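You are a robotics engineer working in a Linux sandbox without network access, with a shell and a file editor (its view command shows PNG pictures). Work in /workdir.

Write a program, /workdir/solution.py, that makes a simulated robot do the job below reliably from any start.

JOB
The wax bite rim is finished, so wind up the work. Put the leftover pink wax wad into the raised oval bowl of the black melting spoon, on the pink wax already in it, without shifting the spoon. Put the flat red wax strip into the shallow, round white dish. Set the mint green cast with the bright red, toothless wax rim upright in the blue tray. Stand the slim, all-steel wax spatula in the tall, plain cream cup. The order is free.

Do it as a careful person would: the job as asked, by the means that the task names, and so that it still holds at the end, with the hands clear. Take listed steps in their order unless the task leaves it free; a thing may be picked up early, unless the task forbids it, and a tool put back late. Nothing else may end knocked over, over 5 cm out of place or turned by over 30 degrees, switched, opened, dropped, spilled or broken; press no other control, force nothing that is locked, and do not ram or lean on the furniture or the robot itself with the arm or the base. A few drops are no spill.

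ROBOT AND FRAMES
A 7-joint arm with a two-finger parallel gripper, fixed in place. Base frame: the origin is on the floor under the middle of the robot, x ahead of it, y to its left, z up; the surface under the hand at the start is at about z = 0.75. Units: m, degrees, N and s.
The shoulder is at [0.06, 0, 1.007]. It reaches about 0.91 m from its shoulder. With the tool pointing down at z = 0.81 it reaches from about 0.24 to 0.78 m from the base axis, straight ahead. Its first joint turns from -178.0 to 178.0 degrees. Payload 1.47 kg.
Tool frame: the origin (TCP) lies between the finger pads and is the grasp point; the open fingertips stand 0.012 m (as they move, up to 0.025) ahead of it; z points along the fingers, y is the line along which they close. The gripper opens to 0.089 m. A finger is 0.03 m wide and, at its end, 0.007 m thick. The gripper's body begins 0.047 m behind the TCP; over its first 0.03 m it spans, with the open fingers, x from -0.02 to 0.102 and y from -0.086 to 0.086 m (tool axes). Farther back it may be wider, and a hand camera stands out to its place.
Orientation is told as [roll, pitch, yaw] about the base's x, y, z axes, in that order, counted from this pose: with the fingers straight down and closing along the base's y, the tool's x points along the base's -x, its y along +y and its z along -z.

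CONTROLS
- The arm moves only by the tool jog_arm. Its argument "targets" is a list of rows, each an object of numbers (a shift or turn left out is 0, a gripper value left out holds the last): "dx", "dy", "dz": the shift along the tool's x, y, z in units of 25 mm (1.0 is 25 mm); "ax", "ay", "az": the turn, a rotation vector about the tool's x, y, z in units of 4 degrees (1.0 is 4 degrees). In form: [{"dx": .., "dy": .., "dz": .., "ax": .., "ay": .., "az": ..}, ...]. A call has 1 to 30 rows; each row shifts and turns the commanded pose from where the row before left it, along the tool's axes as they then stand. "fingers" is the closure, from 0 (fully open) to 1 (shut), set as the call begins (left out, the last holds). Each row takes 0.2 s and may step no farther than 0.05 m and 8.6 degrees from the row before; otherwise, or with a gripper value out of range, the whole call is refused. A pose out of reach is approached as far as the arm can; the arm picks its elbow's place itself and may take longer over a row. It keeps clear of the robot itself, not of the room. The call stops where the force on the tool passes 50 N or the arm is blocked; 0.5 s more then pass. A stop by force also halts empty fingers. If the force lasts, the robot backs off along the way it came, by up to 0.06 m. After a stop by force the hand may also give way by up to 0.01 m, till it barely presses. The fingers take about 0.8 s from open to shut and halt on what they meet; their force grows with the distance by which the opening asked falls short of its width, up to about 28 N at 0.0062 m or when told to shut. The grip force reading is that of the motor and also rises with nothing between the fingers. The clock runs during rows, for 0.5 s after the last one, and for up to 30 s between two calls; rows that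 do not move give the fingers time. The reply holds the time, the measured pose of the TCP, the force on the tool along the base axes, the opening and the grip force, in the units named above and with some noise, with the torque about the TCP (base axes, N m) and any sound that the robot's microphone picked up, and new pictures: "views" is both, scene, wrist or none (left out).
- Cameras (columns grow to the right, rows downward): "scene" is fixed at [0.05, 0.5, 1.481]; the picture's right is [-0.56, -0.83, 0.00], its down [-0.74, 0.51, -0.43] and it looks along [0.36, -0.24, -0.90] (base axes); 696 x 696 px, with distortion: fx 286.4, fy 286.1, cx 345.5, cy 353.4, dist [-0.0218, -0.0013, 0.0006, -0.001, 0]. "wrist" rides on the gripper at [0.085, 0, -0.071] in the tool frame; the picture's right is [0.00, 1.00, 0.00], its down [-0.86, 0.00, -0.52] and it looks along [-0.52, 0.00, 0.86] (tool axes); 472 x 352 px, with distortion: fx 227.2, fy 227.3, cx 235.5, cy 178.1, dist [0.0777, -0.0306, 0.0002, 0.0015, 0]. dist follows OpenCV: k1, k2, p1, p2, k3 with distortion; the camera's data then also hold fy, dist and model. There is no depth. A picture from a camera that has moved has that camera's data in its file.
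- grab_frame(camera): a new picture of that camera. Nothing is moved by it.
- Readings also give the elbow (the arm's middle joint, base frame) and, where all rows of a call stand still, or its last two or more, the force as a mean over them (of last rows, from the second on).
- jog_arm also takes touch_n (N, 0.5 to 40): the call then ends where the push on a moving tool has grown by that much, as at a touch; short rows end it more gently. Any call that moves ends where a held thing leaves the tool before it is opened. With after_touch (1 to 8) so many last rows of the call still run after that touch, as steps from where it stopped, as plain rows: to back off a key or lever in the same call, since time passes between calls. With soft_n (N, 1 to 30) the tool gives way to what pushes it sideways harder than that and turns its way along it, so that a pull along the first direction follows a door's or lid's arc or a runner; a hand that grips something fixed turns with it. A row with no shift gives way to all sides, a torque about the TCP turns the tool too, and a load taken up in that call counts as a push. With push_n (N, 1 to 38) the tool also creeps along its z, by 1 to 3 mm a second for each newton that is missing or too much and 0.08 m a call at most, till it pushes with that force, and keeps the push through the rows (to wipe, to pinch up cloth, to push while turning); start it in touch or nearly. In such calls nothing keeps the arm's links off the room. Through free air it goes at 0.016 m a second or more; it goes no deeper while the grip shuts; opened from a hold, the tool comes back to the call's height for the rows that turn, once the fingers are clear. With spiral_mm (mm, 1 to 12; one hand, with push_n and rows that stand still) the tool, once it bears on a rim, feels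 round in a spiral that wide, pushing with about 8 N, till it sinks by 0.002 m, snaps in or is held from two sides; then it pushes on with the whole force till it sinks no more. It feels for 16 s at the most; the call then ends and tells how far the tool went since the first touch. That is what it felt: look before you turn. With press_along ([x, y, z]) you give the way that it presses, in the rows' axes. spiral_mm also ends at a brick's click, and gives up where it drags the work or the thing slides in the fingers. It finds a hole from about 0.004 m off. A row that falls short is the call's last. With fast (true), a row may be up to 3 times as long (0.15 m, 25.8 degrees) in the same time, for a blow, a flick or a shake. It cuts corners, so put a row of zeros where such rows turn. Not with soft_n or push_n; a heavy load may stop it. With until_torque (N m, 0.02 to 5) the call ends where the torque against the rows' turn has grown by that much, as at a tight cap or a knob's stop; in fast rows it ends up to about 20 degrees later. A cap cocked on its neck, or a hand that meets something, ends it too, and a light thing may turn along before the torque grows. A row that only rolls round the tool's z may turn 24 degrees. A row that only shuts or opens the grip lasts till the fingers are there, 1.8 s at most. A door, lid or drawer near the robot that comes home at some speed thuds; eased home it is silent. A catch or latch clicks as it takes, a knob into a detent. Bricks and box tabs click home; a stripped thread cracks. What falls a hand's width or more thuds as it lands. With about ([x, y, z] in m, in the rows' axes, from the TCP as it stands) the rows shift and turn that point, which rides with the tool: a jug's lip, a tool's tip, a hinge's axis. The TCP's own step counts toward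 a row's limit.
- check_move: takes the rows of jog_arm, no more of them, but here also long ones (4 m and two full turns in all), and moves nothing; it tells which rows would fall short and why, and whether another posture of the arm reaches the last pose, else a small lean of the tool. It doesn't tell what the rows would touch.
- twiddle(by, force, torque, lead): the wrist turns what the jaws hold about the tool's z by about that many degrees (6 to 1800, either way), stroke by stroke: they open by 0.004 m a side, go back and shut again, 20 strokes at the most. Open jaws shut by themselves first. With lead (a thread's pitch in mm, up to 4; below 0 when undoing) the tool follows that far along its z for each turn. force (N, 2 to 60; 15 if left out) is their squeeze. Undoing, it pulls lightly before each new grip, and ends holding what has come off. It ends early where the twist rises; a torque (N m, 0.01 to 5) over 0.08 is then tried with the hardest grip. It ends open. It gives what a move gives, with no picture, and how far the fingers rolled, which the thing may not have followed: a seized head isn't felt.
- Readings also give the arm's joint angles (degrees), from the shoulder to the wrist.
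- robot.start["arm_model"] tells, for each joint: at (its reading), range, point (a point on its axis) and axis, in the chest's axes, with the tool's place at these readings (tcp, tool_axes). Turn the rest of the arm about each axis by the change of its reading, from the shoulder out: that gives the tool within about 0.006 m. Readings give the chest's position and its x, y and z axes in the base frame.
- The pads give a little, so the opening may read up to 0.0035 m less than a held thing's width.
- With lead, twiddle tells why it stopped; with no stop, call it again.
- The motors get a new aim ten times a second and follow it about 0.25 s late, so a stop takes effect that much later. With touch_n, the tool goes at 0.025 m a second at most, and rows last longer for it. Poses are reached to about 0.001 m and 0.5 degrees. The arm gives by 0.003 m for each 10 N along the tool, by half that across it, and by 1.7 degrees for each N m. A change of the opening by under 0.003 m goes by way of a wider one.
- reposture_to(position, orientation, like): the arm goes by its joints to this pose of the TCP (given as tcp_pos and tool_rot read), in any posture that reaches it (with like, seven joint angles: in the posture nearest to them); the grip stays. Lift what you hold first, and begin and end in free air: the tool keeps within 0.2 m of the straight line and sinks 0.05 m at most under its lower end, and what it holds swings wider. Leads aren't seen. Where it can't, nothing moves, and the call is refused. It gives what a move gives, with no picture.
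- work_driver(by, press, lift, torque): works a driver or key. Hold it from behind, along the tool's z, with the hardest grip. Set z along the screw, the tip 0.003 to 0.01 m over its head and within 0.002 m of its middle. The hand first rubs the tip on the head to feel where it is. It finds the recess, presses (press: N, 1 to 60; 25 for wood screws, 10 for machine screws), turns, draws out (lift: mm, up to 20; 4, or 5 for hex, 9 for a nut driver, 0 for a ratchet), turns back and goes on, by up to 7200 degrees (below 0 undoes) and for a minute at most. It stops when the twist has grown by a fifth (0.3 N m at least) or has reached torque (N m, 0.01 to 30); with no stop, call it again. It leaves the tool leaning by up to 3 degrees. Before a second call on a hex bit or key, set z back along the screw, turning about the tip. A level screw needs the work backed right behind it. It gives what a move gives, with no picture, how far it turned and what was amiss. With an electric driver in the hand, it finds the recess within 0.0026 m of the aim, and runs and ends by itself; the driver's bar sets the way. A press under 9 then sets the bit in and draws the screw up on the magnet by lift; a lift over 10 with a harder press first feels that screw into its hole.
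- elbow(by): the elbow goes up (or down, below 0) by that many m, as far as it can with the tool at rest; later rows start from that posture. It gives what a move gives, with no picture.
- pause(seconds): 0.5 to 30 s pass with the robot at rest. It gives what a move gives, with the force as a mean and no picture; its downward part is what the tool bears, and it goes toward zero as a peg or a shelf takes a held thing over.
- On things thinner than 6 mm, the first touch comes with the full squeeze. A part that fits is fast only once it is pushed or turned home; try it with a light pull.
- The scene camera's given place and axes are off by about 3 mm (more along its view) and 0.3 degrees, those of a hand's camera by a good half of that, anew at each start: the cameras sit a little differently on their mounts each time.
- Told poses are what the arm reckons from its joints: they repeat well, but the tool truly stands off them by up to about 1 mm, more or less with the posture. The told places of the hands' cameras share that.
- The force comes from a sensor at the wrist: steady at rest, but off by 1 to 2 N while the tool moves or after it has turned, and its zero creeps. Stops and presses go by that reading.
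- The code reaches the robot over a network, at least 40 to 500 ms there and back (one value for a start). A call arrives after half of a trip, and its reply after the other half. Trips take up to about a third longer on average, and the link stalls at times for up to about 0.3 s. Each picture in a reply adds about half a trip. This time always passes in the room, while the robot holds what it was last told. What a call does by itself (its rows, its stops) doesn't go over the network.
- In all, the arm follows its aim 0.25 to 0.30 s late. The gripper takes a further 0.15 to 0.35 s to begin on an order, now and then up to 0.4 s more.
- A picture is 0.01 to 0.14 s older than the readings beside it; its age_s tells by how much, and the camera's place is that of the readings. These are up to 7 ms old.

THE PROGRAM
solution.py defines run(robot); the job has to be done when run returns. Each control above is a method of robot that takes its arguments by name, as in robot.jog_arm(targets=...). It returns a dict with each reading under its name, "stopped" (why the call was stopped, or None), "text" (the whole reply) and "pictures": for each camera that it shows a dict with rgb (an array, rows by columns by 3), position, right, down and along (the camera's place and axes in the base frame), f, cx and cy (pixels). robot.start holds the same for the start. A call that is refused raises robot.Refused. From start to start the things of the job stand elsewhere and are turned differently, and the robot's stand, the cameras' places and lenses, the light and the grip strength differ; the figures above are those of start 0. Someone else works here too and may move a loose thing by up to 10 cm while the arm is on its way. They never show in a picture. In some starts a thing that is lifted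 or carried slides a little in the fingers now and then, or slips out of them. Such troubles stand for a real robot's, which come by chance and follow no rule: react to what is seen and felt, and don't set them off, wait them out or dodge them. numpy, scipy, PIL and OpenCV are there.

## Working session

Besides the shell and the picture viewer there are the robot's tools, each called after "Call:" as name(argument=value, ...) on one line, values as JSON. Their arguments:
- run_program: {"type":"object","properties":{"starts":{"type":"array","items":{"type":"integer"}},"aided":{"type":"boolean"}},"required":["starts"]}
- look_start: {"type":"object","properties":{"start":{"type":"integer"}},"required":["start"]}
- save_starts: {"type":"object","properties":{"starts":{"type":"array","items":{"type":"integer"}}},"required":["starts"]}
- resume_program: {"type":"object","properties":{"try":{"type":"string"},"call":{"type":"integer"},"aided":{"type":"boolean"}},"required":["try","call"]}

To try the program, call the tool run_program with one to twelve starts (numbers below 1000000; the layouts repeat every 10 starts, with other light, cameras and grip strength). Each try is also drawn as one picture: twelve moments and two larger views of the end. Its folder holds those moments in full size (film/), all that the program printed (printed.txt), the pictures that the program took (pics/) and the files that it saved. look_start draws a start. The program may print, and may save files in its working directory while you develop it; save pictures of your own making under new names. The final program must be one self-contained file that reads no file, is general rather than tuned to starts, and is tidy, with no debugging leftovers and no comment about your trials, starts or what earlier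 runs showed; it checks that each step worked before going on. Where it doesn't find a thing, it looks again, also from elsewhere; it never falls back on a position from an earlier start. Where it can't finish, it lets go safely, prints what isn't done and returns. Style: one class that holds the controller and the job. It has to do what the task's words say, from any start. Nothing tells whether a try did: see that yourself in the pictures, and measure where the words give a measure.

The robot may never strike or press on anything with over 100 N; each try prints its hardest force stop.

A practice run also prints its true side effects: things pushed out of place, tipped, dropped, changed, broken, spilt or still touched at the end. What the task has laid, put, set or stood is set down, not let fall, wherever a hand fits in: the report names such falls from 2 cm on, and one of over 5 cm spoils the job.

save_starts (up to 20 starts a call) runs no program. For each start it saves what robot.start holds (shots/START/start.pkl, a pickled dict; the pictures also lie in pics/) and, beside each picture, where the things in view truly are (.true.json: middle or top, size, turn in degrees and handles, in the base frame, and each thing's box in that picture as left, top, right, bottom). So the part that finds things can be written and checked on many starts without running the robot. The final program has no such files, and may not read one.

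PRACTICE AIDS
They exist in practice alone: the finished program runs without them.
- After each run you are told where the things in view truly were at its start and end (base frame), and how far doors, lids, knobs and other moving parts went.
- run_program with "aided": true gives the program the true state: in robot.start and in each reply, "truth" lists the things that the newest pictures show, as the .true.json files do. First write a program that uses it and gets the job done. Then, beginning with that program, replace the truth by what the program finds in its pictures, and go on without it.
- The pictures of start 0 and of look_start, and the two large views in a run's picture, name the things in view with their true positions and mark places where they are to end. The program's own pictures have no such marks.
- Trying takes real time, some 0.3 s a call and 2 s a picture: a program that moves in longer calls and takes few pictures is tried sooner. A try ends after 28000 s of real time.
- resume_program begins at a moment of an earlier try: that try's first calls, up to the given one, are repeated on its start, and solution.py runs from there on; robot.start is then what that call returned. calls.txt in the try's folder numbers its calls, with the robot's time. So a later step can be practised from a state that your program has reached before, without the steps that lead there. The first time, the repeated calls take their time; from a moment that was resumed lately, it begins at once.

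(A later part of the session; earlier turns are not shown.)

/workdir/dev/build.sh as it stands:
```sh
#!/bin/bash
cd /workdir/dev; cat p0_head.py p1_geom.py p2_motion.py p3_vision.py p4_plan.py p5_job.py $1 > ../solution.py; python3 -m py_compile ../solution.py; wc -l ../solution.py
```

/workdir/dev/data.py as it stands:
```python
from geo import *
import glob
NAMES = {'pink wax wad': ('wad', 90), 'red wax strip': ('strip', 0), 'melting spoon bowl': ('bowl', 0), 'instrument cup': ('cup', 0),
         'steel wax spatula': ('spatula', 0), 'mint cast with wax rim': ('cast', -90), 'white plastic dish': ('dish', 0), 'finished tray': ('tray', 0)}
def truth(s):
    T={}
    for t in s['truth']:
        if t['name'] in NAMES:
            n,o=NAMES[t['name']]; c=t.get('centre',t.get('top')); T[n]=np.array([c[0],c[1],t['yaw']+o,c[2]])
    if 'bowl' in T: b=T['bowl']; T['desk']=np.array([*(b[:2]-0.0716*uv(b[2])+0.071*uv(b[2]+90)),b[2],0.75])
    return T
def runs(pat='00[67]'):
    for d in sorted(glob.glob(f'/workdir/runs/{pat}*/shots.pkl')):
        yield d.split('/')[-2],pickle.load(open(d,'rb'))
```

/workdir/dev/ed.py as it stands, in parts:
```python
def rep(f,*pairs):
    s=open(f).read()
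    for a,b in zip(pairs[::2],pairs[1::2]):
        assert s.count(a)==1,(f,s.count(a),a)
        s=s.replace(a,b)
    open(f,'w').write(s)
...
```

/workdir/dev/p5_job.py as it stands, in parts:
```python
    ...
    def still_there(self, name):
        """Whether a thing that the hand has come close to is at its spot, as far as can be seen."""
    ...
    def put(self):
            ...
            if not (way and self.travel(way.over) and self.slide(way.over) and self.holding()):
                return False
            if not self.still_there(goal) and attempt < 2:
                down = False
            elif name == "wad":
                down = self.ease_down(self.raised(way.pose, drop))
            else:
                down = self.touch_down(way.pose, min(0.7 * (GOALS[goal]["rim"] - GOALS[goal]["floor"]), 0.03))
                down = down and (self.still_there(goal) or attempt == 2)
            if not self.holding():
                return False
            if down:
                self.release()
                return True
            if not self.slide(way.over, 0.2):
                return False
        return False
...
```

```bash
cd /workdir/dev; cat p3_vision.py
```

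```text
    # ------------------------------------------------------------------ pictures

    def make_view(self, camera, blind_parts=()):
        """(projection matrix, image) of the last picture, with lens and tint corrected and parts blanked out.

        The image's channels are logarithms, so that shadows and exposure hardly matter:
        of the brightness, of red over green and of blue over green.
        """
        picture = self.state["pictures"][camera]
        lens = np.array([[picture["f"], 0, picture["cx"]],
                         [0, picture.get("fy", picture["f"]), picture["cy"]], [0, 0, 1]])
        axes = np.array([picture["right"], picture["down"], picture["along"]])
        matrix = lens @ np.column_stack([axes, -axes @ picture["position"]])
        rgb = cv2.GaussianBlur(np.asarray(picture["rgb"], np.float32), (0, 0), 0.5)
        red, green, blue = np.moveaxis(np.log(rgb + 8), 2, 0)
        maps = cv2.initUndistortRectifyMap(lens, np.asarray(picture.get("dist", [0.0] * 5), float),
                                           None, lens, red.shape[::-1], cv2.CV_32FC1)
        image = cv2.remap(np.dstack([(red + green + blue) / 3, red - green, blue - green]),
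                          *maps, cv2.INTER_LINEAR, borderValue=[np.nan] * 3)
        image[..., 1:] -= self.tints[camera]
        for part in blind_parts:
            pixels = self.project(matrix, self.pose[0] + part @ self.pose[1].T)
            cv2.fillConvexPoly(image, cv2.convexHull(pixels.astype(np.int32)), [np.nan] * 3)
        return matrix, image

    def balance(self, camera, views):
        """Learns a camera's tint from wide views, and returns them with it taken out."""
        tint = np.nanmedian([image[..., 1:] for _, image in views], axis=(0, 1, 2)) - ROOM_COLOUR
        self.tints[camera] += tint
        for _, image in views:
            image[..., 1:] -= tint
        return views

    def blind_parts(self):
        """Corners, in the tool frame, of what blocks the hand camera's sight."""
        pad, tip = self.gap / 2, self.tip(self.gap)
        knuckle = [(pad - 0.002, tip - 0.048), (pad + 0.026, tip - 0.048)]
        outlines = (knuckle + [(pad - 0.002, tip + 0.002), (pad + 0.01, tip + 0.002)],
                    knuckle + [(0.003, -0.05), (0.06 + 0.55 * pad, -0.05)])
        parts = [np.array([(x, side * y, z) for x in (-0.018, 0.018) for y, z in outline])
                 for outline in outlines for side in (-1, 1)]
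        if self.load:
            centre, axes = self.grasp.load_pose
            corners = np.array(list(product((-0.5, 0.5), repeat=3))) * np.add(LOADS[self.load]["size"], 0.006)
            parts.append(centre + corners @ axes.T)
        return parts

    def snap(self, camera="wrist"):
        """A new view, taken once the arm has come to rest."""
        self.jog([{}], views=camera)
        return self.make_view(camera, self.blind_parts() if camera == "wrist" else ())

    @staticmethod
    def project(matrix, points):
        scaled = points @ matrix[:, :3].T + matrix[:, 3]
        return np.clip(scaled[..., :2] / np.maximum(scaled[..., 2:], 1e-6), -5000, 5000)

    @staticmethod
    def eye(view):
        return -np.linalg.solve(view[0][:, :3], view[0][:, 3])

    def cast_rays(self, view, pixels, height):
        """Where the rays through these pixels meet the level at a height over the bench."""
        rays = np.column_stack([pixels, np.ones(len(pixels))]) @ np.linalg.inv(view[0][:, :3]).T
        eye = self.eye(view)
        return (eye + rays * (TABLE + height - eye[2]) / np.minimum(rays[:, 2:], -1e-6))[:, :2]

    def sample(self, view, points):
        """The three channels at an array of rows of points; NaN where they aren't in sight."""
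        pixels = self.project(view[0], points).astype(np.float32)
        values = cv2.remap(view[1], pixels, None, cv2.INTER_LINEAR, borderValue=[np.nan] * 3)
        return np.moveaxis(values, 2, 0)

    def probe(self, view, spots, marks):
        """The three channels at a thing's marks (in its own frame), for each spot that it may have."""
        x, y, z = np.reshape(marks, (-1, 3)).T
        cos, sin = np.cos(np.radians(spots[:, 2:])), np.sin(np.radians(spots[:, 2:]))
        points = np.stack([spots[:, :1] + x * cos - y * sin, spots[:, 1:2] + x * sin + y * cos,
                           TABLE + z + 0 * cos], axis=-1)
        return self.sample(view, points).reshape(3, len(spots), *np.shape(marks)[:-1])

    @staticmethod
    def rings(size, squareness, offsets, height, count=20):
        """Marks round an oval (squareness 2) or a box, by offset from its edge and by direction."""
        angles = (np.arange(count) + 0.5) * 2 * np.pi / count
        rays = np.column_stack([np.cos(angles), np.sin(angles)])
        edge = rays / np.linalg.norm(rays, squareness, axis=1, keepdims=True)
        normals = np.sign(edge) * abs(edge) ** (squareness - 1) / size[:2]
        normals /= np.linalg.norm(normals, axis=1, keepdims=True)
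        marks = edge * size[:2] / 2 + np.multiply.outer(offsets, normals)
        return np.dstack([marks, np.full(marks.shape[:2], height)])

    @staticmethod
    def ramp(value, zero, one):
        return np.clip((value - zero) / (one - zero), 0, 1)

    @staticmethod
    def seen_mean(values, axis, unseen=np.nan):
        count = np.isfinite(values).sum(axis, keepdims=True)
        return np.where(count, np.nansum(values, axis, keepdims=True) / np.maximum(count, 1), unseen)

    @staticmethod
    def wax(colour):
        """High for red and salmon; nil for grey, for the orange wood and for the lilac mat."""
        return np.maximum(colour[1] - np.maximum(1.6 * colour[2], -1.2 * colour[2] - 0.02), 0)

    def mint(self, colour):
        return self.ramp(-colour[1] - 2 * np.maximum(colour[2], 0), 0.11, 0.2)

    def blue(self, colour):
        return self.ramp(np.minimum(colour[2], -colour[1]), 0.05, 0.14)

    def grey(self, colour):
        return self.ramp(np.hypot(colour[1], colour[2]), 0.25, 0.13)

    # ------------------------------------------------------------------ what things look like
    # Each method rates, for each spot, a row of marks: 1 if as expected, NaN if out of sight.

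    def rate_wax(self, view, spots, marks):
        colour = self.probe(view, spots, marks)
        wax, lighter = self.wax(colour), colour[0] - self.seen_mean(colour[0, :, -1:], 2)
        level = self.seen_mean(wax[:, 0], 1)
        glare = self.ramp(lighter, 0.2, 0.45) * self.ramp(self.seen_mean(wax[:, 1:3], (1, 2)), 0.03, 0.08)
        filled = np.maximum(self.ramp(wax / np.maximum(level, 0.16)[:, None], 0.2, 0.8),
                            glare * self.ramp(level, 0.3, 0.2)[:, None])
        return filled[:, :3].mean(1) - filled[:, 3:].mean(1), level

    def rate_wad(self, view, spots):
        marks = self.rings((0.040, 0.027), 2.7, (-0.008, -0.004, -0.002, 0.002, 0.0045, 0.008), 0.011)
        edge, level = self.rate_wax(view, spots, marks)
        return edge * self.ramp(level, 0.8, 0.62) * self.ramp(level, 0.12, 0.24)

    def rate_strip(self, view, spots):
        marks = self.rings(LOADS["strip"]["size"], 12, (-0.004, -0.003, -0.0015, 0.0015, 0.003, 0.006), 0.004)
        return self.rate_wax(view, spots, marks)[0]

    def rate_cast(self, view, spots):
        spread = np.array([(0, 0, 0), (3, 0, 0), (-3, 0, 0), (0, 3, 0), (0, -3, 0)])[:, None]
        rim, mint, palate = (self.probe(view, spots, (spread + marks) / 1000)
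                             for marks in (CAST_RIM, CAST_MINT, CAST_PALATE))
        parts = [self.ramp(self.wax(rim), 0.15, 0.5).mean(1), self.mint(mint).mean(1),
                 self.ramp(np.minimum(palate[1], palate[2]), 0.1, 0.22).mean(1)]
        weakest = np.min([self.seen_mean(part, 1, 1.0) for part in parts], axis=0)
        return np.hstack(parts) * self.ramp(weakest, -0.3, 0.4)

    def lined(self, colour):
        """How far the edges run lengthwise, for each second cross-section of a band of marks."""
        slopes = np.diff(colour)
        slopes[1] *= 2
        a = slopes[:, :, 2::2]
        alike = [(2 * a * b).sum((0, 3)) / ((a * a + b * b).sum((0, 3)) + 0.008)
                 for b in (slopes[:, :, 1::2], slopes[:, :, :-1:2])]
        return self.ramp(np.minimum(*alike), 0.1, 0.8)

    def rate_standing(self, view, spots):
        """The spatula as it leans out of the cup: a thin line unlike both its flanks."""
        marks = [[(0.36 * z, y, z) for y in np.linspace(-0.0056, 0.0056, 9)] for z in np.linspace(0.03, 0.15, 27)]
        colour = self.probe(view, spots, marks)
        left, right = (colour[:, :, 1::2, 3:6] - colour[:, :, 1::2, flank, None] for flank in (0, -1))
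        apart = self.ramp((left * right).sum(0).max(-1), 0.0005, 0.004)
        return apart * (0.5 + 0.5 * self.lined(colour)) * self.grey(colour)[:, 1::2, 4]

    def rate_spatula(self, view, spots):
        """Long parallel edges that end where they should, along a grey shaft with a gleam on top."""
        marks = [[(x, y, 0.0035) for y in np.linspace(-0.0056, 0.0056, 9)] for x in np.linspace(-0.1, 0.1, 101)]
        colour = self.probe(view, spots, marks)
        lined = self.lined(colour)
        beyond = self.seen_mean(lined[:, :5], 1, 0.4) + self.seen_mean(lined[:, -5:], 1, 0.4)
        light, red, blue = colour[:, :, 24:76].reshape(3, len(spots), 4, 13, 9).mean(3)
        shine = light - red
        gleam = shine[..., 3:6].max(-1) - np.maximum(shine[..., :4].min(-1), shine[..., 5:].min(-1))
        tint = np.hypot(red, blue)[..., 3:6].mean(-1)
        border = np.hypot(red[..., 0] - red[..., -1], blue[..., 0] - blue[..., -1])
        steel = self.ramp(gleam, 0.0, 0.06) * self.ramp(tint, 0.24, 0.14) * self.ramp(border, 0.3, 0.15)
        polish = self.seen_mean(0.3 * np.minimum(gleam, 0.3) - 0.5 * tint, 1)
        return (lined[:, 6:44] - 0.25 * beyond + polish) * self.ramp(self.seen_mean(steel, 1), 0.1, 0.9)

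    def rate_tray(self, view, spots):
        rim, size = GOALS["tray"]["rim"], np.array(GOALS["tray"]["size"])
        offsets = -0.012, -0.005, -0.002, 0.002, 0.005, 0.012
        blue = np.minimum(self.blue(self.probe(view, spots, self.rings(size, 14, offsets, rim, 32))),
                          self.blue(self.probe(view, spots, self.rings(size - 0.008, 14, offsets, 0.004, 32))))
        return blue[:, :3].mean(1) - blue[:, 3:].mean(1)

    def rate_dish(self, view, spots):
        spec = GOALS["dish"]
        marks = self.rings(spec["size"], 2, (-0.018, -0.01, -0.0015, 0.002, 0.005), spec["rim"], 24)
        colour = self.probe(view, spots, marks)
        white = colour[0] - 1.5 * np.hypot(colour[1], colour[2])
        step = white[:, 2:3] - white[:, 3:]
        edge = 0.75 * self.ramp(step, 0, 0.15).mean(1) + 0.25 * self.ramp(step[:, 0], 0, 0.8)
        brighter = self.seen_mean(white[:, :2].mean(1) - white[:, 4], 1)
        return edge * self.grey(colour)[:, :2].mean(1) * self.ramp(brighter, -0.05, 0.1)

    def rate_cup(self, view, spots):
        """A thin pale ring round a shaded hollow."""
        spec = GOALS["cup"]
        colour = self.probe(view, spots, self.rings(spec["size"], 2, (-0.02, -0.007, -0.002, 0.003), spec["rim"], 24))
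        deep, wall, rim, outside = np.moveaxis(colour[0], 1, 0)
        ring = (0.35 * self.ramp(rim - wall, -0.03, 0.1) + 0.45 * self.ramp(rim - outside, -0.03, 0.12)
                + 0.2 * self.ramp(2 * rim - wall - outside, 0, 1.2))
        hollow = self.ramp(self.seen_mean(rim - deep, 1), 0.0, 0.25)
        return ring * self.grey(colour)[:, :3].min(1) * hollow

    def rate_bowl(self, view, spots):
        """Pink wax in a black oval, with the pale tin that bears the spoon behind it."""
        wax = self.probe(view, spots, self.rings((0.053, 0.032), 2, (-0.008, -0.003, -0.0015), 0.068))
        rim = self.probe(view, spots, self.rings((0.053, 0.032), 2, (0.0015, 0.003), 0.07))
        pink = self.ramp(wax[1, :, :2], 0.03, 0.12) * self.ramp(wax[2, :, :2], -0.2, -0.08)
        framed = self.ramp(wax[0, :, 1:].mean(1) - rim[0].mean(1), 0.0, 0.8)
        tin = self.probe(view, spots, self.rings([2 * TIN_RADIUS] * 2, 2, (-0.016, -0.003, 0.005), TIN_HEIGHT, 12)
                         - (TIN_OFFSET, 0, 0))
        pale = self.ramp(tin[0, :, :2] - tin[0, :, 2:], 0.0, 0.4).mean(1) * self.grey(tin)[:, 0]
        return pink.mean(1) * (0.2 + 0.8 * framed) * (0.5 + 0.55 * self.seen_mean(pale, 1, 0.5))

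    def rate_desk(self, view, spots):
        """A light, warm top against the dull bench and floor: wood at both ends, a mat between."""
        end, insets = DESK_LENGTH / 2, np.array([0.003, 0.012, 0.03])
        edge = [[(a, inset, 0) for a in np.linspace(-0.37, 0.37, 20)]
                + [(side * (end - inset), b, 0) for side in (-1, 1) for b in np.linspace(0.02, 0.16, 7)]
                for inset in (*insets, *-insets)]
        light, red, _ = self.probe(view, spots, edge)
        warm = red + 0.25 * light
        wood, mat = (self.probe(view, spots, list(product(rights, (0.025, 0.08, 0.14), [0])))
                     for rights in ((-0.36, -0.25, 0.27, 0.36), (-0.17, -0.05, 0.1, 0.2)))
        (right, _), (back, _), _, radius = DESK_FITTINGS["lamp"]
        lamp = self.probe(view, spots, self.rings([2 * radius] * 2, 2, (-0.003, -0.007, 0.002, 0.007), 0.012)
                          + (right, back, 0))[0]
        return np.hstack([self.ramp(warm[:, :3] - warm[:, 3:], 0.05, 0.25).mean(1),
                          self.ramp(lamp[:, 2:] - lamp[:, :2], 0.1, 0.5).mean(1),
                          self.ramp(np.minimum(wood[1] + 0.05, -wood[2]), 0.08, 0.2),
                          self.ramp(np.minimum(mat[1], mat[2] + 0.03), -0.03, 0.04)])

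    # ------------------------------------------------------------------ finding things

    def score(self, name, views, spots, share=0.7):
        """How well each spot fits the views; it counts less if under this share of marks is in sight."""
        scores = []
        for chunk in np.array_split(spots, len(spots) // 2000 + 1):
            rates = np.array([getattr(self, "rate_" + name)(view, chunk) for view in views])
            in_sight = np.isfinite(rates).any(0).mean(1)
            scores.append(self.seen_mean(rates, (0, 2), 0.0).ravel() * np.minimum(in_sight / share, 1))
        return np.concatenate(scores)

    def fit(self, name, views, spot, share=0.7):
        """Climbs from a spot to the best one near it: (score, spot)."""
        step, turn = {"desk": (0.01, 2), "tray": (0.006, 6), "spatula": (0.002, 1.5),
                      "dish": (0.002, 0), "cup": (0.002, 0)}.get(name, (0.002, 6))
        moves = np.array(list(product((0, -1, 1), repeat=3))) * (step, step, turn)
        if name == "spatula":
            moves = np.vstack([moves, np.outer(np.arange(-12, 13, 3), (step, 0, 0))])
        for scale in (1, 0.5, 0.25):
            for _ in range(8):
                trials = spot + scale * moves @ self.turn(UP * spot[2]).T
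                scores = self.score(name, views, trials, share)
                spot = trials[scores.argmax()]
                if scores.argmax() == 0:
                    break
        return scores.max(), spot

    def guesses(self, name, view):
        """Spots worth rating, by what the view shows at them."""
        colour = np.moveaxis(view[1], 2, 0)
        if name == "spatula":
            return self.line_guesses(view)
        # Each: the pixels that may be its middle, their height, the grid's pitch and the headings.
        likely, height, pitch, headings = {
            "wad": (self.wax(colour) > 0.2, 0.011, 0.004, range(0, 180, 30)),
            "strip": (self.wax(colour) > 0.1, 0.004, 0.004, range(0, 180, 15)),
            "cast": (np.minimum(colour[1], colour[2]) > 0.2, 0.019, 0.005, range(0, 360, 20)),
            "bowl": (self.wax(colour) > 0.15, 0.068, 0.004, range(0, 360, 20)),
            "tray": (self.blue(colour) > 0.5, 0.03, 0.012, range(0, 180, 15)),
            "dish": (self.grey(colour) > 0.5, 0.016, 0.004, [0]),
            "cup": (self.grey(colour) > 0.5, 0.095, 0.003, [0]),
            "desk": (np.isfinite(colour[0]), 0.0, 0.035, range(0, 360, 10))}[name]
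        if name in ("tray", "dish"):
            likely |= colour[1] > 0.2
        places = self.cast_rays(view, np.argwhere(likely)[:, ::-1], height)
        places = places[np.linalg.norm(places - self.shoulder[:2], axis=1) < 0.95]
        cells = np.unique(np.round(places / pitch) @ (1, 1j)) * pitch
        return np.column_stack([np.repeat(cells.real, len(headings)), np.repeat(cells.imag, len(headings)),
                                np.tile(headings, len(cells))])

    def line_guesses(self, view):
        """Spots along the straight edges in a view."""
        light = np.nan_to_num((view[1][..., 0] - 3.2) * 105).clip(0, 255).astype(np.uint8)
        lines = cv2.createLineSegmentDetector(scale=1.0).detect(light)[0]
        spots = []
        if lines is not None:
            for a, b in self.cast_rays(view, lines.reshape(-1, 2), 0.0035).reshape(-1, 2, 2):
                if 0.02 < np.linalg.norm(b - a) < 0.18:
                    heading = self.heading(b - a)
                    spots += [(*((a + b) / 2 + x * self.unit(heading)[:2] + y * self.unit(heading + 90)[:2]), heading)
                              for x in np.linspace(-0.06, 0.06, 9) for y in (-0.002, 0, 0.002)]
        return np.reshape(spots, (-1, 3))

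    def sight_room(self, name, eye, spots):
        """By how much the line of sight to a thing clears the other things, for each spot."""
        height = GOALS[name]["rim"] if name in GOALS else LOADS[name]["size"][2]
        tops = np.reshape(spots, (-1, 3)) * (1, 1, 0) + UP * (TABLE + height)
        rays = eye - tops
        lines = tops + np.minimum(np.arange(0, 0.1, 0.008)[:, None, None] / rays[:, 2:], 1) * rays
        boxes = self.obstacles(without=[name, "tray", "dish", *(LOADS if name in GOALS else ())])
        boxes = boxes[boxes[:, 2] < TABLE + GOALS["cup"]["rim"]]
        return self.outside(*self.distances(lines, boxes)).min((0, 2), initial=1)

    def plausible(self, name, view, spots):
        """Which spots lie on the open bench, and neither in nor behind another thing."""
        if name == "desk":
            return abs(self.wrap(spots[:, 2] + 90 - self.heading((spots - self.shoulder).T))) < 65
        return (self.sight_room(name, self.eye(view), spots) > -0.002) & self.on_bench(spots)

    def search(self, name, views):
        """The best fit of a thing, near its last spot if it has one: (score, spot)."""
        last = self.spots.get(name)
        best = (0.0, None) if last is None else self.fit(name, views, last)
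        if best[0] and not any(self.plausible(name, view, best[1][None]) for view in views):
            best = 0.0, None
        lead = 0.15 * (best[0] > FOUND)
        for view in views:
            spots = self.guesses(name, view)
            if last is not None:
                spots = spots[np.linalg.norm((spots - last)[:, :2], axis=1) < 0.16]
            elif name != "desk":
                spots = spots[self.on_bench(spots)]
            if not len(spots):
                continue
            scores = self.score(name, [view], spots)
            leading = np.argsort(-scores)[:400]
            spots, scores = spots[leading], scores[leading] * self.plausible(name, view, spots[leading])
            for _ in range(4):
                if scores.max() < 0.25:
                    break
                guess = spots[scores.argmax()]
                scores[np.linalg.norm((spots - guess)[:, :2], axis=1) < 0.02] = 0
                score, spot = self.fit(name, views, guess)
                if score > best[0] + lead and self.plausible(name, view, spot[None])[0]:
                    best, lead = (score, spot), 0
        return best

    def sight(self, name, views, least=FOUND):
        """Notes a thing's spot if the views show it well enough, and returns whether they do."""
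        score, spot = self.search(name, views)
        if score > least:
            self.spots[name] = spot
        return score > least

    def bowl_is_heaped(self, view):
        """Whether the salmon wad covers the bluer pink of the wax in the bowl."""
        marks = self.rings((0.053, 0.032), 2, (-0.009, -0.006, 0.012, 0.02), 0.07)
        colour = self.probe(view, self.spots["bowl"][None], marks).reshape(3, 2, -1)
        _, red, blue = np.subtract(*np.nanmedian(colour, axis=2).T)
        return blue < 0.13 * red

    def cup_is_used(self, view):
        """Whether the spatula is seen leaning out of the cup, to whichever side."""
        spots = [(*(self.spots["cup"] + aside * self.unit(heading + 90))[:2], heading)
                 for heading in range(0, 360, 4) for aside in np.linspace(-0.012, 0.012, 9)]
        return self.score("standing", [view], np.array(spots), 1.0).max() > FOUND
```

```bash
cd /workdir/dev; cat p4_plan.py; cat tail.py; cat tail2.py; cat lq.sh; cat ed.py; ls /workdir /workdir/runs 2>/dev/null | head -80
```

```text
    # ------------------------------------------------------------------ planning

    @staticmethod
    def crowding(room):
        """The cost of having so little room."""
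        return 100 * max(0.0, 0.02 - room) + 1500 * max(0.0, 0.006 - room)

    def viewpoint(self, target, distance, spin, slant):
        """A free pose from which the hand camera looks down on the target, near the given spin and slant."""
        balls, boxes = self.all_balls(), self.obstacles()
        sight = self.turn([0, -16 if self.load else -22, 0])[:, 2]
        outward, wanted = self.azimuth(target), self.attitude(0, slant)[:, 2]
        options = []
        for turn, lean, rise in product(np.clip(spin + np.arange(-180, 181, 30), -150, 150),
                                        (0, 10, 20, 30, 40), (0.0, 0.04, 0.08)):
            for toward in {outward, outward + turn * (lean > 0)}:
                rotation = self.attitude(outward + turn, lean * self.unit(toward) + slant)
                pose = target - rotation @ (CAMERA + (distance + rise) * sight), rotation
                askew = np.degrees(np.linalg.norm(rotation @ sight - wanted))
                cost = abs(turn - spin) / 90 + (lean if self.load else askew) / 20 + 15 * rise
                options.append((cost + 50 * (not self.in_reach(pose)), pose))
        best = None
        for cost, pose in sorted(options, key=lambda option: option[0]):
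            if best and cost > best[0]:
                break
            cost += self.crowding(self.clearance([pose], balls, boxes) - 0.005)
            if best is None or cost < best[0]:
                best = cost, pose
        return best[1]

    def grips(self, name):
        """All ways to put the fingers round a thing, whatever stands near it."""
        spec, spot = LOADS[name], self.spots[name]
        foot = self.point(spot, self.ground(name))
        leans = [(0, 0)] + [(side * pitch, 0) for pitch in (5, 10, 15, 22, 30, 40, 50, 60) for side in (1, -1)]
        if spec["tips"]:
            leans += [(0, roll) for roll in (5, -5, 10, -10)]
        holds = spec["holds"] + [(side, shift, PINCH_COST + 70 * abs(shift)) for side, shift in spec["pinches"]]
        for (side, shift, cost), skew, (pitch, roll) in product(holds, spec["skews"], leans):
            facing = spot[2] + side + skew
            length, width = np.roll(spec["size"][:2], side // 90)
            rotation = self.attitude(facing, pitch * self.unit(facing) + roll * self.unit(facing + 90))
            firm = cost < PINCH_COST and abs(pitch) <= spec["pitch"]
            tips = spec["tips"] if firm else min(spec["tips"], 0.002)
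            # Pitched fingers bite only over a stretch behind and before their lower corner.
            depth, slope = spec["bite"] - tips, np.tan(np.radians(abs(pitch))) + 1e-9
            behind, before = depth * slope, min(depth / slope, FINGER_WIDTH)
            if abs(shift) > (length + behind + before) / 2 - 0.008:
                continue
            corner = (foot + shift * self.unit(facing - skew) - np.sign(pitch) * (before - behind) / 2 * self.unit(facing)
                      + UP * (tips + (width / 2 + 0.007) * abs(rotation[2, 1])))
            position = corner + rotation @ (np.sign(pitch) * FINGER_WIDTH / 2, 0, -self.tip(width))
            middle = foot + UP * spec["size"][2] / 2 + shift * (self.unit(facing - skew) - self.unit(facing))
            yield SimpleNamespace(
                cost=max(cost, PINCH_COST * (not firm)) + abs(skew) / 12 + abs(pitch) / 7 + abs(roll) / 2.5,
                name=name, pose=(position, rotation), width=width, skew=skew, firm=firm,
                load_pose=(rotation.T @ (middle - position), rotation.T @ self.turn(UP * (spot[2] + skew))))

    def grasps(self, name, failed):
        """The grips that there is room for, with opening and approach. Those like a failed one cost more."""
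        boxes, options = self.obstacles(without=[name]), []
        boxes = boxes[self.distances(self.point(self.spots[name]), boxes)[0] < 0.3]
        for grip, play in product(self.grips(name), (0.026, 0.018, 0.011)):
            position, rotation = grip.pose
            over = position - HOVER * rotation[:, 2], rotation
            gap = min(grip.width + play + 0.0005 * abs(grip.skew), FULL_GAP)
            hand = self.hand_balls(gap)
            if not (self.in_reach(grip.pose) and self.in_reach(over)
                    and self.headroom([grip.pose], hand[hand[:, 2] < -0.03]) > 0.004):
                continue
            approach = [((position + over[0]) / 2, rotation)] + [self.raised(over, rise) for rise in (0, 0.025, 0.05)]
            shutting = np.vstack([self.hand_balls(opening) for opening in np.linspace(grip.width, gap, 3)]
                                 + [self.load_balls(grip)] * bool(grip.skew))
            room = min(self.clearance(approach, hand, boxes), self.clearance([grip.pose], shutting, boxes))
            if room > LEAST_ROOM:
                hidden = self.sight_room(name, position + rotation @ CAMERA, self.spots[name])[0] < HIDDEN
                cost = (grip.cost + self.crowding(room) + hidden + 80 * (0.026 - play) + (self.spin(over) / 200) ** 2
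                        + sum(self.ramp(self.miss(grip.pose, other.pose), 0.08, 0) for other in failed))
                options.append(SimpleNamespace(**{**vars(grip), "cost": cost, "over": over, "gap": gap}))
        return options

    def set_downs(self):
        """Ways to set the held thing down in its goal: cost, last pose and the pose over it."""
        name, (centre, axes) = self.load, self.grasp.load_pose
        goal = LOADS[name]["goal"]
        spec, spot = GOALS[goal], self.spots[goal]
        outward = self.azimuth(spot)
        # Each way: the thing's heading, its lean, its middle's shift from the goal's middle; a cost.
        if name == "spatula":
            flip = 180 * (centre @ axes[:, 0] > 0)
            ways = [(outward + a + flip, 72 * self.unit(outward + a), 0.015 * self.unit(outward + a), 0)
                    for a in (-105, -90, -75, -60, -45, -20, 0, 20, 45, 60, 75, 90, 105)]
        elif name == "wad":
            ways = [(spot[2] + side + a, np.zeros(3), 0, abs(a) / 10)
                    for side in (0, 180) for a in (0, -12, 12, -24, 24)]
        elif name == "strip":
            offset = 0.3 * (centre - (0, 0, self.tip(self.gap))) @ axes[:, 0]
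            ways = [(outward + a, lean * self.unit(outward), offset * self.unit(outward + a) - back * self.unit(outward),
                     lean / 5 + 50 * back) for a in range(-180, 180, 30) for lean in range(0, 41, 5) for back in (0, 0.008)]
        else:
            ways = [(spot[2] + a, lean * self.unit(outward), shift * self.unit(spot[2]), lean / 2 + 40 * abs(shift))
                    for a in range(0, 360, 15) for lean in (0, 6, 12) for shift in (0, -0.02, 0.02)]
        load, hand = self.load_balls(self.grasp), self.hand_balls(min(self.gap + RELEASE, FULL_GAP))
        boxes, options = self.obstacles(without={goal} & {"bowl", "cup"}), []
        for heading, lean, shift, cost in ways:
            rotation = self.turn(np.cross(lean, UP)) @ self.turn(UP * heading) @ axes.T
            position = self.point(spot) + shift - rotation @ centre
            position[2] += spec["floor"] - self.headroom([(position, rotation)], load)
            last = position, rotation
            over = self.raised(last, spec["rim"] - spec["floor"] + 0.02)
            if name == "spatula":
                over = over[0] + 0.8 * shift + UP * 0.012, rotation
                cost += 10 * abs(np.linalg.norm(self.wrist(last)[0] - self.shoulder) - 0.42)
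            if self.in_reach(last) and self.in_reach(over):
                room = self.clearance([over, last], np.vstack([hand, load]), boxes)
                cost += self.crowding(room) + abs(self.spin(last) - self.spin_now()) / 200
                if room > 0:
                    options.append(SimpleNamespace(cost=cost, pose=last, over=over))
        return options

    def ways_out(self):
        """Ways to draw the held thing, low and level, to where it lies free."""
        start, balls, boxes, options = self.pose, self.all_balls(), self.obstacles(), []
        least = min(self.clearance([start], balls, boxes), LEAST_ROOM) - 0.001
        load, hand = self.load_balls(self.grasp), self.hand_balls(min(self.gap + RELEASE, FULL_GAP))
        for lift, side, distance in product((0.004, 0.02, 0.045), range(0, 360, 20), (0.03, 0.055, 0.08, 0.11)):
            lifted, last = self.raised(start, lift), (start[0] + distance * self.unit(side), start[1])
            over = self.raised(last, lift)
            places = last[0] + load[:, :3] @ last[1].T
            if not (self.in_reach(self.raised(last, HOVER)) and self.on_bench(places, 0.015).all()):
                continue
            rooms = [self.clearance([(p, start[1])], balls, boxes) for p in np.linspace(lifted[0], over[0], 8)]
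            rooms += [self.clearance([self.raised(last, rise)], hand, boxes) for rise in (0, 0.025, 0.05, 0.075)]
            free = (self.distances(places, boxes[boxes[:, 2] < TABLE + 0.2])[0] - load[:, 3:]).min()
            if min(rooms) > least:
                cost = np.mean([*map(self.crowding, rooms)]) + 150 * max(0.0, 0.05 - free) + 10 * (distance + lift)
                options.append(SimpleNamespace(cost=cost, pose=last, over=over, lifted=lifted))
        return options

    def first_in_reach(self, options):
        """The cheapest of the options that the arm can get to."""
        options = sorted(options, key=lambda option: option.cost)
        for _ in range(12):
            if not options or self.can_travel(options[0].over, options[0].pose):
                return options[0] if options else None
            options = [option for option in options if self.miss(option.pose, options[0].pose) > 0.008]
        return None



import pickle, builtins, time as _time, traceback
SHOTS, ME, WAS, DEPTH, STACK = [], [], {}, [0], []
LOG = open('log.txt', 'w')
def log(*a): builtins.print('  ' * len(STACK), *a, file=LOG, flush=True)
NAMES = {'pink wax wad': ('wad', 90), 'red wax strip': ('strip', 0), 'melting spoon bowl': ('bowl', 0), 'instrument cup': ('cup', 0),
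         'steel wax spatula': ('spatula', 0), 'mint cast with wax rim': ('cast', -90), 'white plastic dish': ('dish', 0), 'finished tray': ('tray', 0)}
class Spy:
    def __init__(s, r): s.r = r
    def __getattr__(s, k): return getattr(s.r, k)
    def jog_arm(s, **k):
        o = s.r.jog_arm(**k)
        if o['stopped'] and 'as much as was asked' not in o['stopped']: log('!!', o['time'], o['stopped'][:70], o['tcp_pos'], o['finger_gap'])
        if 'short' in o['text']: log('!! short', o['time'], [l for l in o['text'].split('\n') if 'short' in l], o['joint angles'])
        if k.get('views'): SHOTS.append(('/'.join(STACK), o, dict(ME[0].spots), ME[0].load, ME[0].grasp and ME[0].grasp.load_pose, set(ME[0].placed)))
        for t in o.get('truth', []):
            if t['name'] in NAMES:
                c = np.array(t.get('centre', t.get('top')))
                if t['name'] in WAS and np.linalg.norm(c - WAS[t['name']]) > 0.003 and NAMES[t['name']][0] != ME[0].load:
                    log('>> moved', o['time'], t['name'], WAS[t['name']], c, 'tcp', o['tcp_pos'])
                WAS[t['name']] = c
        return o
def _fmt(x):
    if isinstance(x, (tuple, list)): return '(' + ' '.join(_fmt(y) for y in x[:2]) + ')'
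    if isinstance(x, np.ndarray): return str(np.round(x, 4).tolist()) if x.size <= 3 else '.'
    return '%.3f' % x if isinstance(x, (float, np.floating)) else str(x)
def _wrap(name, enter=False):
    f = getattr(WaxBench, name)
    def g(self, *a, **k):
        tag = name + ' ' + ' '.join(x for x in a if isinstance(x, str))
        if enter: log(tag, '... t', self.state['time'])
        STACK.append(tag.strip())
        try: r = f(self, *a, **k)
        finally: STACK.pop()
        if name in ('search', 'fit'):
            if STACK and STACK[-1].split()[0] in ('sight', 'still_there'): log(tag, _fmt(r), '#%d' % (len(SHOTS) - 1))
        elif name == 'sight': pass
        elif name == 'first_in_reach':
            if r is None: log('!! NO WAY', len(a[0]))
            else:
                log('way', sum(o.cost < r.cost for o in a[0]), 'of', len(a[0]), 'cost %.1f spin %.0f lean %.0f' % (r.cost, self.spin(r.pose), np.linalg.norm(self.facing_and_lean(r.pose[1])[1])),
                    *(('gap %.3f w %.3f' % (r.gap, r.width), 'firm' if r.firm else 'PINCH', 'x %.3f' % r.load_pose[0][0]) if hasattr(r, 'gap') else (_fmt(r.pose[0]),)))
        elif name in ('touch_down', 'ease_down'): log(tag, r, np.round(1000 * (self.pose[0] - a[0][0]), 1), self.gap)
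        elif name == 'travel':
            if not r: log('!! travel failed', self.miss(a[0]), self.state['joint angles'])
        else: log(tag, '->', _fmt(r), 'z', self.state['tcp_pos'][2], 'gap', self.gap)
        return r
    setattr(WaxBench, name, g)
for _n in 'search fit sight first_in_reach touch_down ease_down travel still_there wad_edge feel reach_round can_carry bowl_is_heaped cup_is_used'.split(): _wrap(_n)
for _n in 'survey locate pick put lay_back draw_out check'.split(): _wrap(_n, True)
def run(robot):
    try:
        ME.append(WaxBench(Spy(robot))); ME[0].run()
        log('END', sorted(ME[0].placed), ME[0].state['time'], 'cpu', _time.process_time())
    finally:
        pickle.dump(SHOTS, open('shots.pkl', 'wb'))


import pickle, builtins, time as _time, traceback
SHOTS, ME, WAS, DEPTH, STACK = [], [], {}, [0], []
LOG = open('log.txt', 'w')
def log(*a): builtins.print('  ' * len(STACK), *a, file=LOG, flush=True)
NAMES = {'pink wax wad': ('wad', 90), 'red wax strip': ('strip', 0), 'melting spoon bowl': ('bowl', 0), 'instrument cup': ('cup', 0),
         'steel wax spatula': ('spatula', 0), 'mint cast with wax rim': ('cast', -90), 'white plastic dish': ('dish', 0), 'finished tray': ('tray', 0)}
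class Spy:
    def __init__(s, r): s.r = r
    def __getattr__(s, k): return getattr(s.r, k)
    def jog_arm(s, **k):
        o = s.r.jog_arm(**k)
        if o['stopped'] and 'as much as was asked' not in o['stopped']: log('!!', o['time'], o['stopped'][:70], o['tcp_pos'], o['finger_gap'])
        if 'short' in o['text']: log('!! short', o['time'], [l for l in o['text'].split('\n') if 'short' in l], o['joint angles'])
        if k.get('views'): SHOTS.append(('/'.join(STACK), o, dict(ME[0].spots), ME[0].load, ME[0].grasp and ME[0].grasp.load_pose, set(ME[0].placed)))
        for t in o.get('truth', []):
            if t['name'] in NAMES:
                c = np.array(t.get('centre', t.get('top')))
                if t['name'] in WAS and np.linalg.norm(c - WAS[t['name']]) > 0.003 and NAMES[t['name']][0] != ME[0].load:
                    log('>> moved', o['time'], t['name'], WAS[t['name']], c, 'tcp', o['tcp_pos'])
                WAS[t['name']] = c
        return o
def _fmt(x):
    if isinstance(x, (tuple, list)): return '(' + ' '.join(_fmt(y) for y in x[:2]) + ')'
    if isinstance(x, np.ndarray): return str(np.round(x, 4).tolist()) if x.size <= 3 else '.'
    return '%.3f' % x if isinstance(x, (float, np.floating)) else str(x)
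def _wrap(name, enter=False):
    f = getattr(WaxBench, name)
    def g(self, *a, **k):
        tag = name + ' ' + ' '.join(x for x in a if isinstance(x, str))
        if enter: log(tag, '... t', self.state['time'])
        STACK.append(tag.strip())
        try: r = f(self, *a, **k)
        finally: STACK.pop()
        if name in ('search', 'fit'):
            if STACK and STACK[-1].split()[0] in ('sight', 'still_there'): log(tag, _fmt(r), '#%d' % (len(SHOTS) - 1))
        elif name == 'sight': pass
        elif name == 'first_in_reach':
            if r is None: log('NO WAY', len(a[0]))
            else:
                log('way', sum(o.cost < r.cost for o in a[0]), 'of', len(a[0]), 'cost %.1f spin %.0f lean %.0f' % (r.cost, self.spin(r.pose), np.linalg.norm(self.facing_and_lean(r.pose[1])[1])),
                    *(('gap %.3f w %.3f' % (r.gap, r.width), 'firm' if r.firm else 'PINCH', 'x %.3f' % r.load_pose[0][0]) if hasattr(r, 'gap') else (_fmt(r.pose[0]),)))
        elif name in ('touch_down', 'ease_down'): log(tag, r, np.round(1000 * (self.pose[0] - a[0][0]), 1), self.gap)
        elif name == 'travel':
            if not r: log('!! travel failed', self.miss(a[0]), self.state['joint angles'])
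        else: log(tag, '->', _fmt(r), 'z', self.state['tcp_pos'][2], 'gap', self.gap)
        return r
    setattr(WaxBench, name, g)
for _n in 'search fit sight first_in_reach touch_down ease_down travel still_there wad_edge feel reach_round can_carry bowl_is_heaped cup_is_used'.split(): _wrap(_n)
for _n in 'survey locate pick put lay_back draw_out check'.split(): _wrap(_n, True)
def stage(w, n, rng):
    """puts a thing into a tight place"""
    if not w.locate(n): return
    s0 = w.spots[n].copy(); boxes = w.obstacles([n]); sz = LOADS[n]['size']; under = n in ('strip', 'wad') and rng.random() < 0.6
    tries = 0
    for k in range(20000):
        sp = np.append(w.on_desk(rng.uniform(-.4, .25), rng.uniform(-.25, .12))[:2], rng.uniform(0, 360))
        out = w.rings(sz, 2.7 if n in ('wad', 'cast') else 12, [0], 0, 60)[0] @ w.turn(UP * sp[2]).T + w.point(sp, sz[2] / 2)
        w.spots[n] = sp
        d = w.outside(*w.distances(out, boxes)).min(); lv = w.distances(out, boxes[boxes[:, 2] < .9])[0].min()
        if d < 0.007 or not w.on_bench(out, .01).all() or (w.ground(n) and n != 'strip') or w.lies_in(n, 'dish') or lv > (-0.004 if under else 0.012): continue
        tries += 1
        if tries > 12: break
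        g1 = w.first_in_reach([g for g in w.grasps(n, []) if not g.skew])
        w.spots[n] = s0
        if not g1 or g1.cost < 3: continue
        st = w.state; w.load, w.grasp = n, g1; w.state = {**st, 'finger_gap': g1.width, 'tcp_pos': g1.pose[0], 'tool_rot': Rotation.from_matrix(g1.pose[1] @ DOWN.T).as_euler('xyz', degrees=True)}
        way = min(w.ways_out(), key=lambda o: o.cost, default=None); w.load = None; w.state = st
        if not way: log('!! STUCK', n, sp); continue
        g0 = w.first_in_reach([g for g in w.grasps(n, []) if not g.skew and np.allclose(g.load_pose[0], g1.load_pose[0], atol=1e-5) and np.allclose(g.load_pose[1], g1.load_pose[1], atol=1e-5)])
        if not g0: continue
        dk = w.spots['desk']
        log('!! STAGE', n, 'd %.3f %.3f cost %.1f' % (d, lv, g1.cost), np.round((sp - dk)[:2] @ w.turn(UP * dk[2])[:2, :2], 3), np.round(sp, 3))
        if not w.pick(n, g0):
            if not w.locate(n): return
            s0 = w.spots[n].copy(); continue
        if w.shift(UP * .02) and w.travel(way.over) and w.slide(way.lifted, .1, touch_n=3): w.slide(w.raised(g1.pose, .001), .1, touch_n=3)
        if w.load:
            w.lose_load(); w.set_gap(g1.gap); w.slide(g1.over, .3); w.released.discard(n); log('!! STAGED', n)
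        return
    w.spots[n] = s0
_move, DONE = WaxBench.move, set()
def _staged_move(w, n):
    if n not in DONE:
        DONE.add(n); stage(w, n, np.random.default_rng(int(w.robot.start['pictures']['scene']['f'] * 1000) + len(DONE)))
    _move(w, n)
WaxBench.move = _staged_move
def run(robot):
    try:
        ME.append(WaxBench(Spy(robot))); ME[0].run()
        log('END', sorted(ME[0].placed), ME[0].state['time'], 'cpu', _time.process_time())
    finally:
        pickle.dump(SHOTS, open('shots.pkl', 'wb'))
#!/bin/bash
# only what is unusual
for d in /workdir/runs/$1*; do echo "== $(basename $d) $(cat $d/printed.txt | head -c 300)"; python - $d/log.txt <<'P'
import sys,re,numpy as np
for l in open(sys.argv[1]):
    l=l.strip()
    if l.startswith('>>'):
        v=[np.array(x.replace(',',' ').split(),float) for x in re.findall(r'\[([^\]]*)\]',l)]
        if ('wax' in l) and np.linalg.norm(v[0]-v[1])<0.009: continue
        print(l[:l.index('tcp')])
    elif re.search(r'!!|False|END|PINCH|draw_out  ->|lay_back',l) and not l.startswith(('search','!! travel failed 0.0x')): print(l[:120].replace('the commanded pose is',''))
P
done
def rep(f,*pairs):
    s=open(f).read()
    for a,b in zip(pairs[::2],pairs[1::2]):
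        assert s.count(a)==1,(f,s.count(a),a)
        s=s.replace(a,b)
    open(f,'w').write(s)
def cut(f,a,b,new):
    s=open(f).read(); i=s.index(a); j=s.index(b,i) if b else len(s)
    open(f,'w').write(s[:i]+new+s[j:])
/workdir:
__pycache__
dev
pics
runs
shots
solution.py
start0

/workdir/runs:
002_start5
003_start5
004_start0
005_start1
006_start0
006_start11
007_start10
007_start16
007_start18
007_start19
007_start2
007_start3
007_start4
007_start5
007_start6
007_start7
007_start8
007_start9
008_start3
009_start20
009_start21
009_start22
009_start23
009_start24
009_start25
009_start26
009_start27
009_start28
009_start29
010_start21
010_start25
010_start26
010_start27
011_start30
011_start32
011_start33
011_start34
011_start38
011_start39
012_start7
```

```bash
cd /workdir/dev; ls -la --time-style=full-iso ../runs/012_start7 | head; ls -la --time-style=full-iso p*.py; ./lq.sh 012; cat ev2.py; cat sh.py
```

```text
total 1100
drwxr-xr-x  4 agent agent    4096 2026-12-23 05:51:57.569927016 +0000 .
drwxr-xr-x 42 agent agent    4096 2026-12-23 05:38:39.325893347 +0000 ..
-rw-r--r--  1 agent agent    6172 1970-01-01 00:00:00.000000000 +0000 calls.txt
drwxr-xr-x  2 agent agent    4096 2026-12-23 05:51:57.529927014 +0000 film
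-rw-r--r--  1 agent agent 1027122 1970-01-01 00:00:00.000000000 +0000 film.png
drwxr-xr-x  2 agent agent    4096 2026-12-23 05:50:53.818102975 +0000 pics
-rw-r--r--  1 agent agent    1166 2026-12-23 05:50:56.328088071 +0000 printed.txt
-rw-r--r--  1 agent agent   69017 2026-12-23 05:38:39.329613079 +0000 solution.py
-rw-r--r-- 1 agent agent  5606 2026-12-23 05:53:17.543694946 +0000 p0_head.py
-rw-r--r-- 1 agent agent  9358 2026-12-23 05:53:17.544931817 +0000 p1_geom.py
-rw-r--r-- 1 agent agent  9032 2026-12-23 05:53:17.544495206 +0000 p2_motion.py
-rw-r--r-- 1 agent agent 20800 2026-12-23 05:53:17.544616316 +0000 p3_vision.py
-rw-r--r-- 1 agent agent  9869 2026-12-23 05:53:17.544372626 +0000 p4_plan.py
-rw-r--r-- 1 agent agent 13903 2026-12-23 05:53:17.545135677 +0000 p5_job.py
-rw-r--r-- 1 agent agent   600 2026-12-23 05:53:17.913930404 +0000 pl.py
== 012_start7 {'name': 'red wax strip', 'centre': [0.381, 0.067, 0.752], 'size': [0.046, 0.012, 0.005], 'yaw': 93.0, 'tilt': 0, 'foot_top_z': [0.75, 0.755]}
0 0 40 0.002 -0.0005 touch 0.2 at 0.2 F 0.0 -0.3 gap 0.0124 0.0124 z 0.767
0 0 40 1 -0.0005 touch 0.0 at 0.2 F 0.4 2.5 gap 0.0124 0.0124 z 0.767
0 0 40 0.002
from ds import *
names=sys.argv[1].split(','); R=defaultdict(list); F=len(sys.argv)>3
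for run,i,tag,w,V,T,SS in frames(sys.argv[2]):
    last=tag.split('/')[-1].split()
    for n in names:
        if n==w.load or (n in('wad','spatula') and T[n][3]>.8) or (n in G['LOADS'] and T[n][3]>.775): true=False
        else: true=True
        lab=run[2:3]+':'+run[9:]+'#%d'%i
        def rec(kind,sc,sp): R[n,kind].append((lab,sc,err(n,sp,T[n]),crop(n,sp,SS,f'{lab} {kind} {sc:.2f}')))
        if true and (i<0 or (last[0] in('locate','look','goal','check','put','confirm') and n in last) or (last[0] in('is_placed','check') and last[1] in (n,OF.get(n)))):
            if np.isfinite([w.sample(v,w.point(T[n],H[n])[None,None])[0] for v in V]).any(): rec('survey' if i<0 else 'look',*w.fit(n,V,T[n][:3]))
        elif true and last[0] in('still_there','over','down','hover','at') and n in last and n!='cup': rec('near',*w.fit(n,V,T[n][:3],.2))
        if F and (i<0 or last[0] in('locate','look','check','is_placed','confirm')) and (i<0 or i%int(sys.argv[3])==0):
            keep=w.spots.pop(n); old=w.plausible; rad=(0.11 if n=='spatula' else 0.03)*true
            w.plausible=lambda n_,v,sp: old(n_,v,sp)&(np.linalg.norm(sp[:,:2]-T[n][:2],axis=1)>rad)
            rec('FALSE survey' if i<0 else 'FALSE',*w.search(n,V)); del w.plausible; w.spots[n]=keep
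IM=defaultdict(list)
for (n,k),L in sorted(R.items()):
    sc=np.array([l[1] for l in L]); E=np.array([l[2] for l in L]); o=np.argsort(-sc if 'FALSE' in k else sc)
    IM[n]+=[L[i][3] for i in o[:4]]
    print(f'{n:8s}{k:13s}',len(L),'med %.2f'%np.median(sc),[(L[i][0],round(float(sc[i]),2)) for i in o[:6]],'' if 'FALSE' in k else 'err95 %s max %s'%(np.percentile(abs(E),95,axis=0).round(1),abs(E).max(0).round(1)))
for n,I in IM.items(): mont(I,4,f'/tmp/ev_{n}.png')
from data import *
def shots(run): return pickle.load(open(f'/workdir/runs/{run}/shots.pkl','rb'))
def pic(s): 
    p=s[1]['pictures']; return p.get('wrist') or p['scene']Traceback (most recent call last):
  File "<stdin>", line 2, in <module>
FileNotFoundError: [Errno 2] No such file or directory: '/workdir/runs/012_start7/log.txt'
```

```bash
cd /workdir/dev; grep -h -B1 "still_there dish" ../runs/009*/log.txt ../runs/010*/log.txt ../runs/011*/log.txt | grep -v '^--' | paste - - | awk '{print $3, $(NF-4), $(NF-2)}' | tr '\n' ';'
```

```text
(0.986 True 0.8107;(1.000 True 0.7808;(1.000 True 0.8113;(1.000 True 0.7819;(0.994 True 0.8111;(0.965 True 0.7815;(0.983 True 0.8105;(0.974 True 0.7807;(0.941 True 0.8127;(0.889 True 0.7828;(1.000 True 0.8129;(0.996 True 0.7827;(0.803 True 0.8108;(0.615 True 0.8112;(0.728 True 0.811;(0.780 True 0.8112;(0.751 True 0.8099;(0.878 True 0.8109;(0.112 False 0.8114;(1.000 True 0.814;(0.204 False 0.7825;(0.996 True 0.813;(0.207 False 0.7823;(0.996 True 0.814;(0.202 False 0.7824;(0.996 True 0.8114;(1.000 True 0.7805;(0.969 True 0.8118;(0.977 True 0.7809;(0.994 True 0.8113;(0.955 True 0.7818;(0.998 True 0.8125;(1.000 True 0.7819;(1.000 True 0.8173;(0.416 False 0.7879;(1.000 True 0.8173;(0.351 False 0.7879;(1.000 True 0.8176;(0.208 False 0.7892;(0.981 True 0.8119;(1.000 True 0.7811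;(0.986 True 0.811;(0.988 True 0.781;(0.996 True 0.8189;(0.983 True 0.7894;(0.984 True 0.8115;(0.978 True 0.7805;(0.992 True 0.8158;(1.000 True 0.7865;(0.957 True 0.8117;(0.996 True 0.7817;
```

```bash
cd /workdir/dev; python - <<'P'
from ed import *
rep('p5_job.py','down = down and (self.still_there(goal) or attempt == 2)','down = down and (goal != "cup" or self.still_there(goal) or attempt == 2)')
P
./build.sh tail2.py
```

```text
1379 ../solution.py
```

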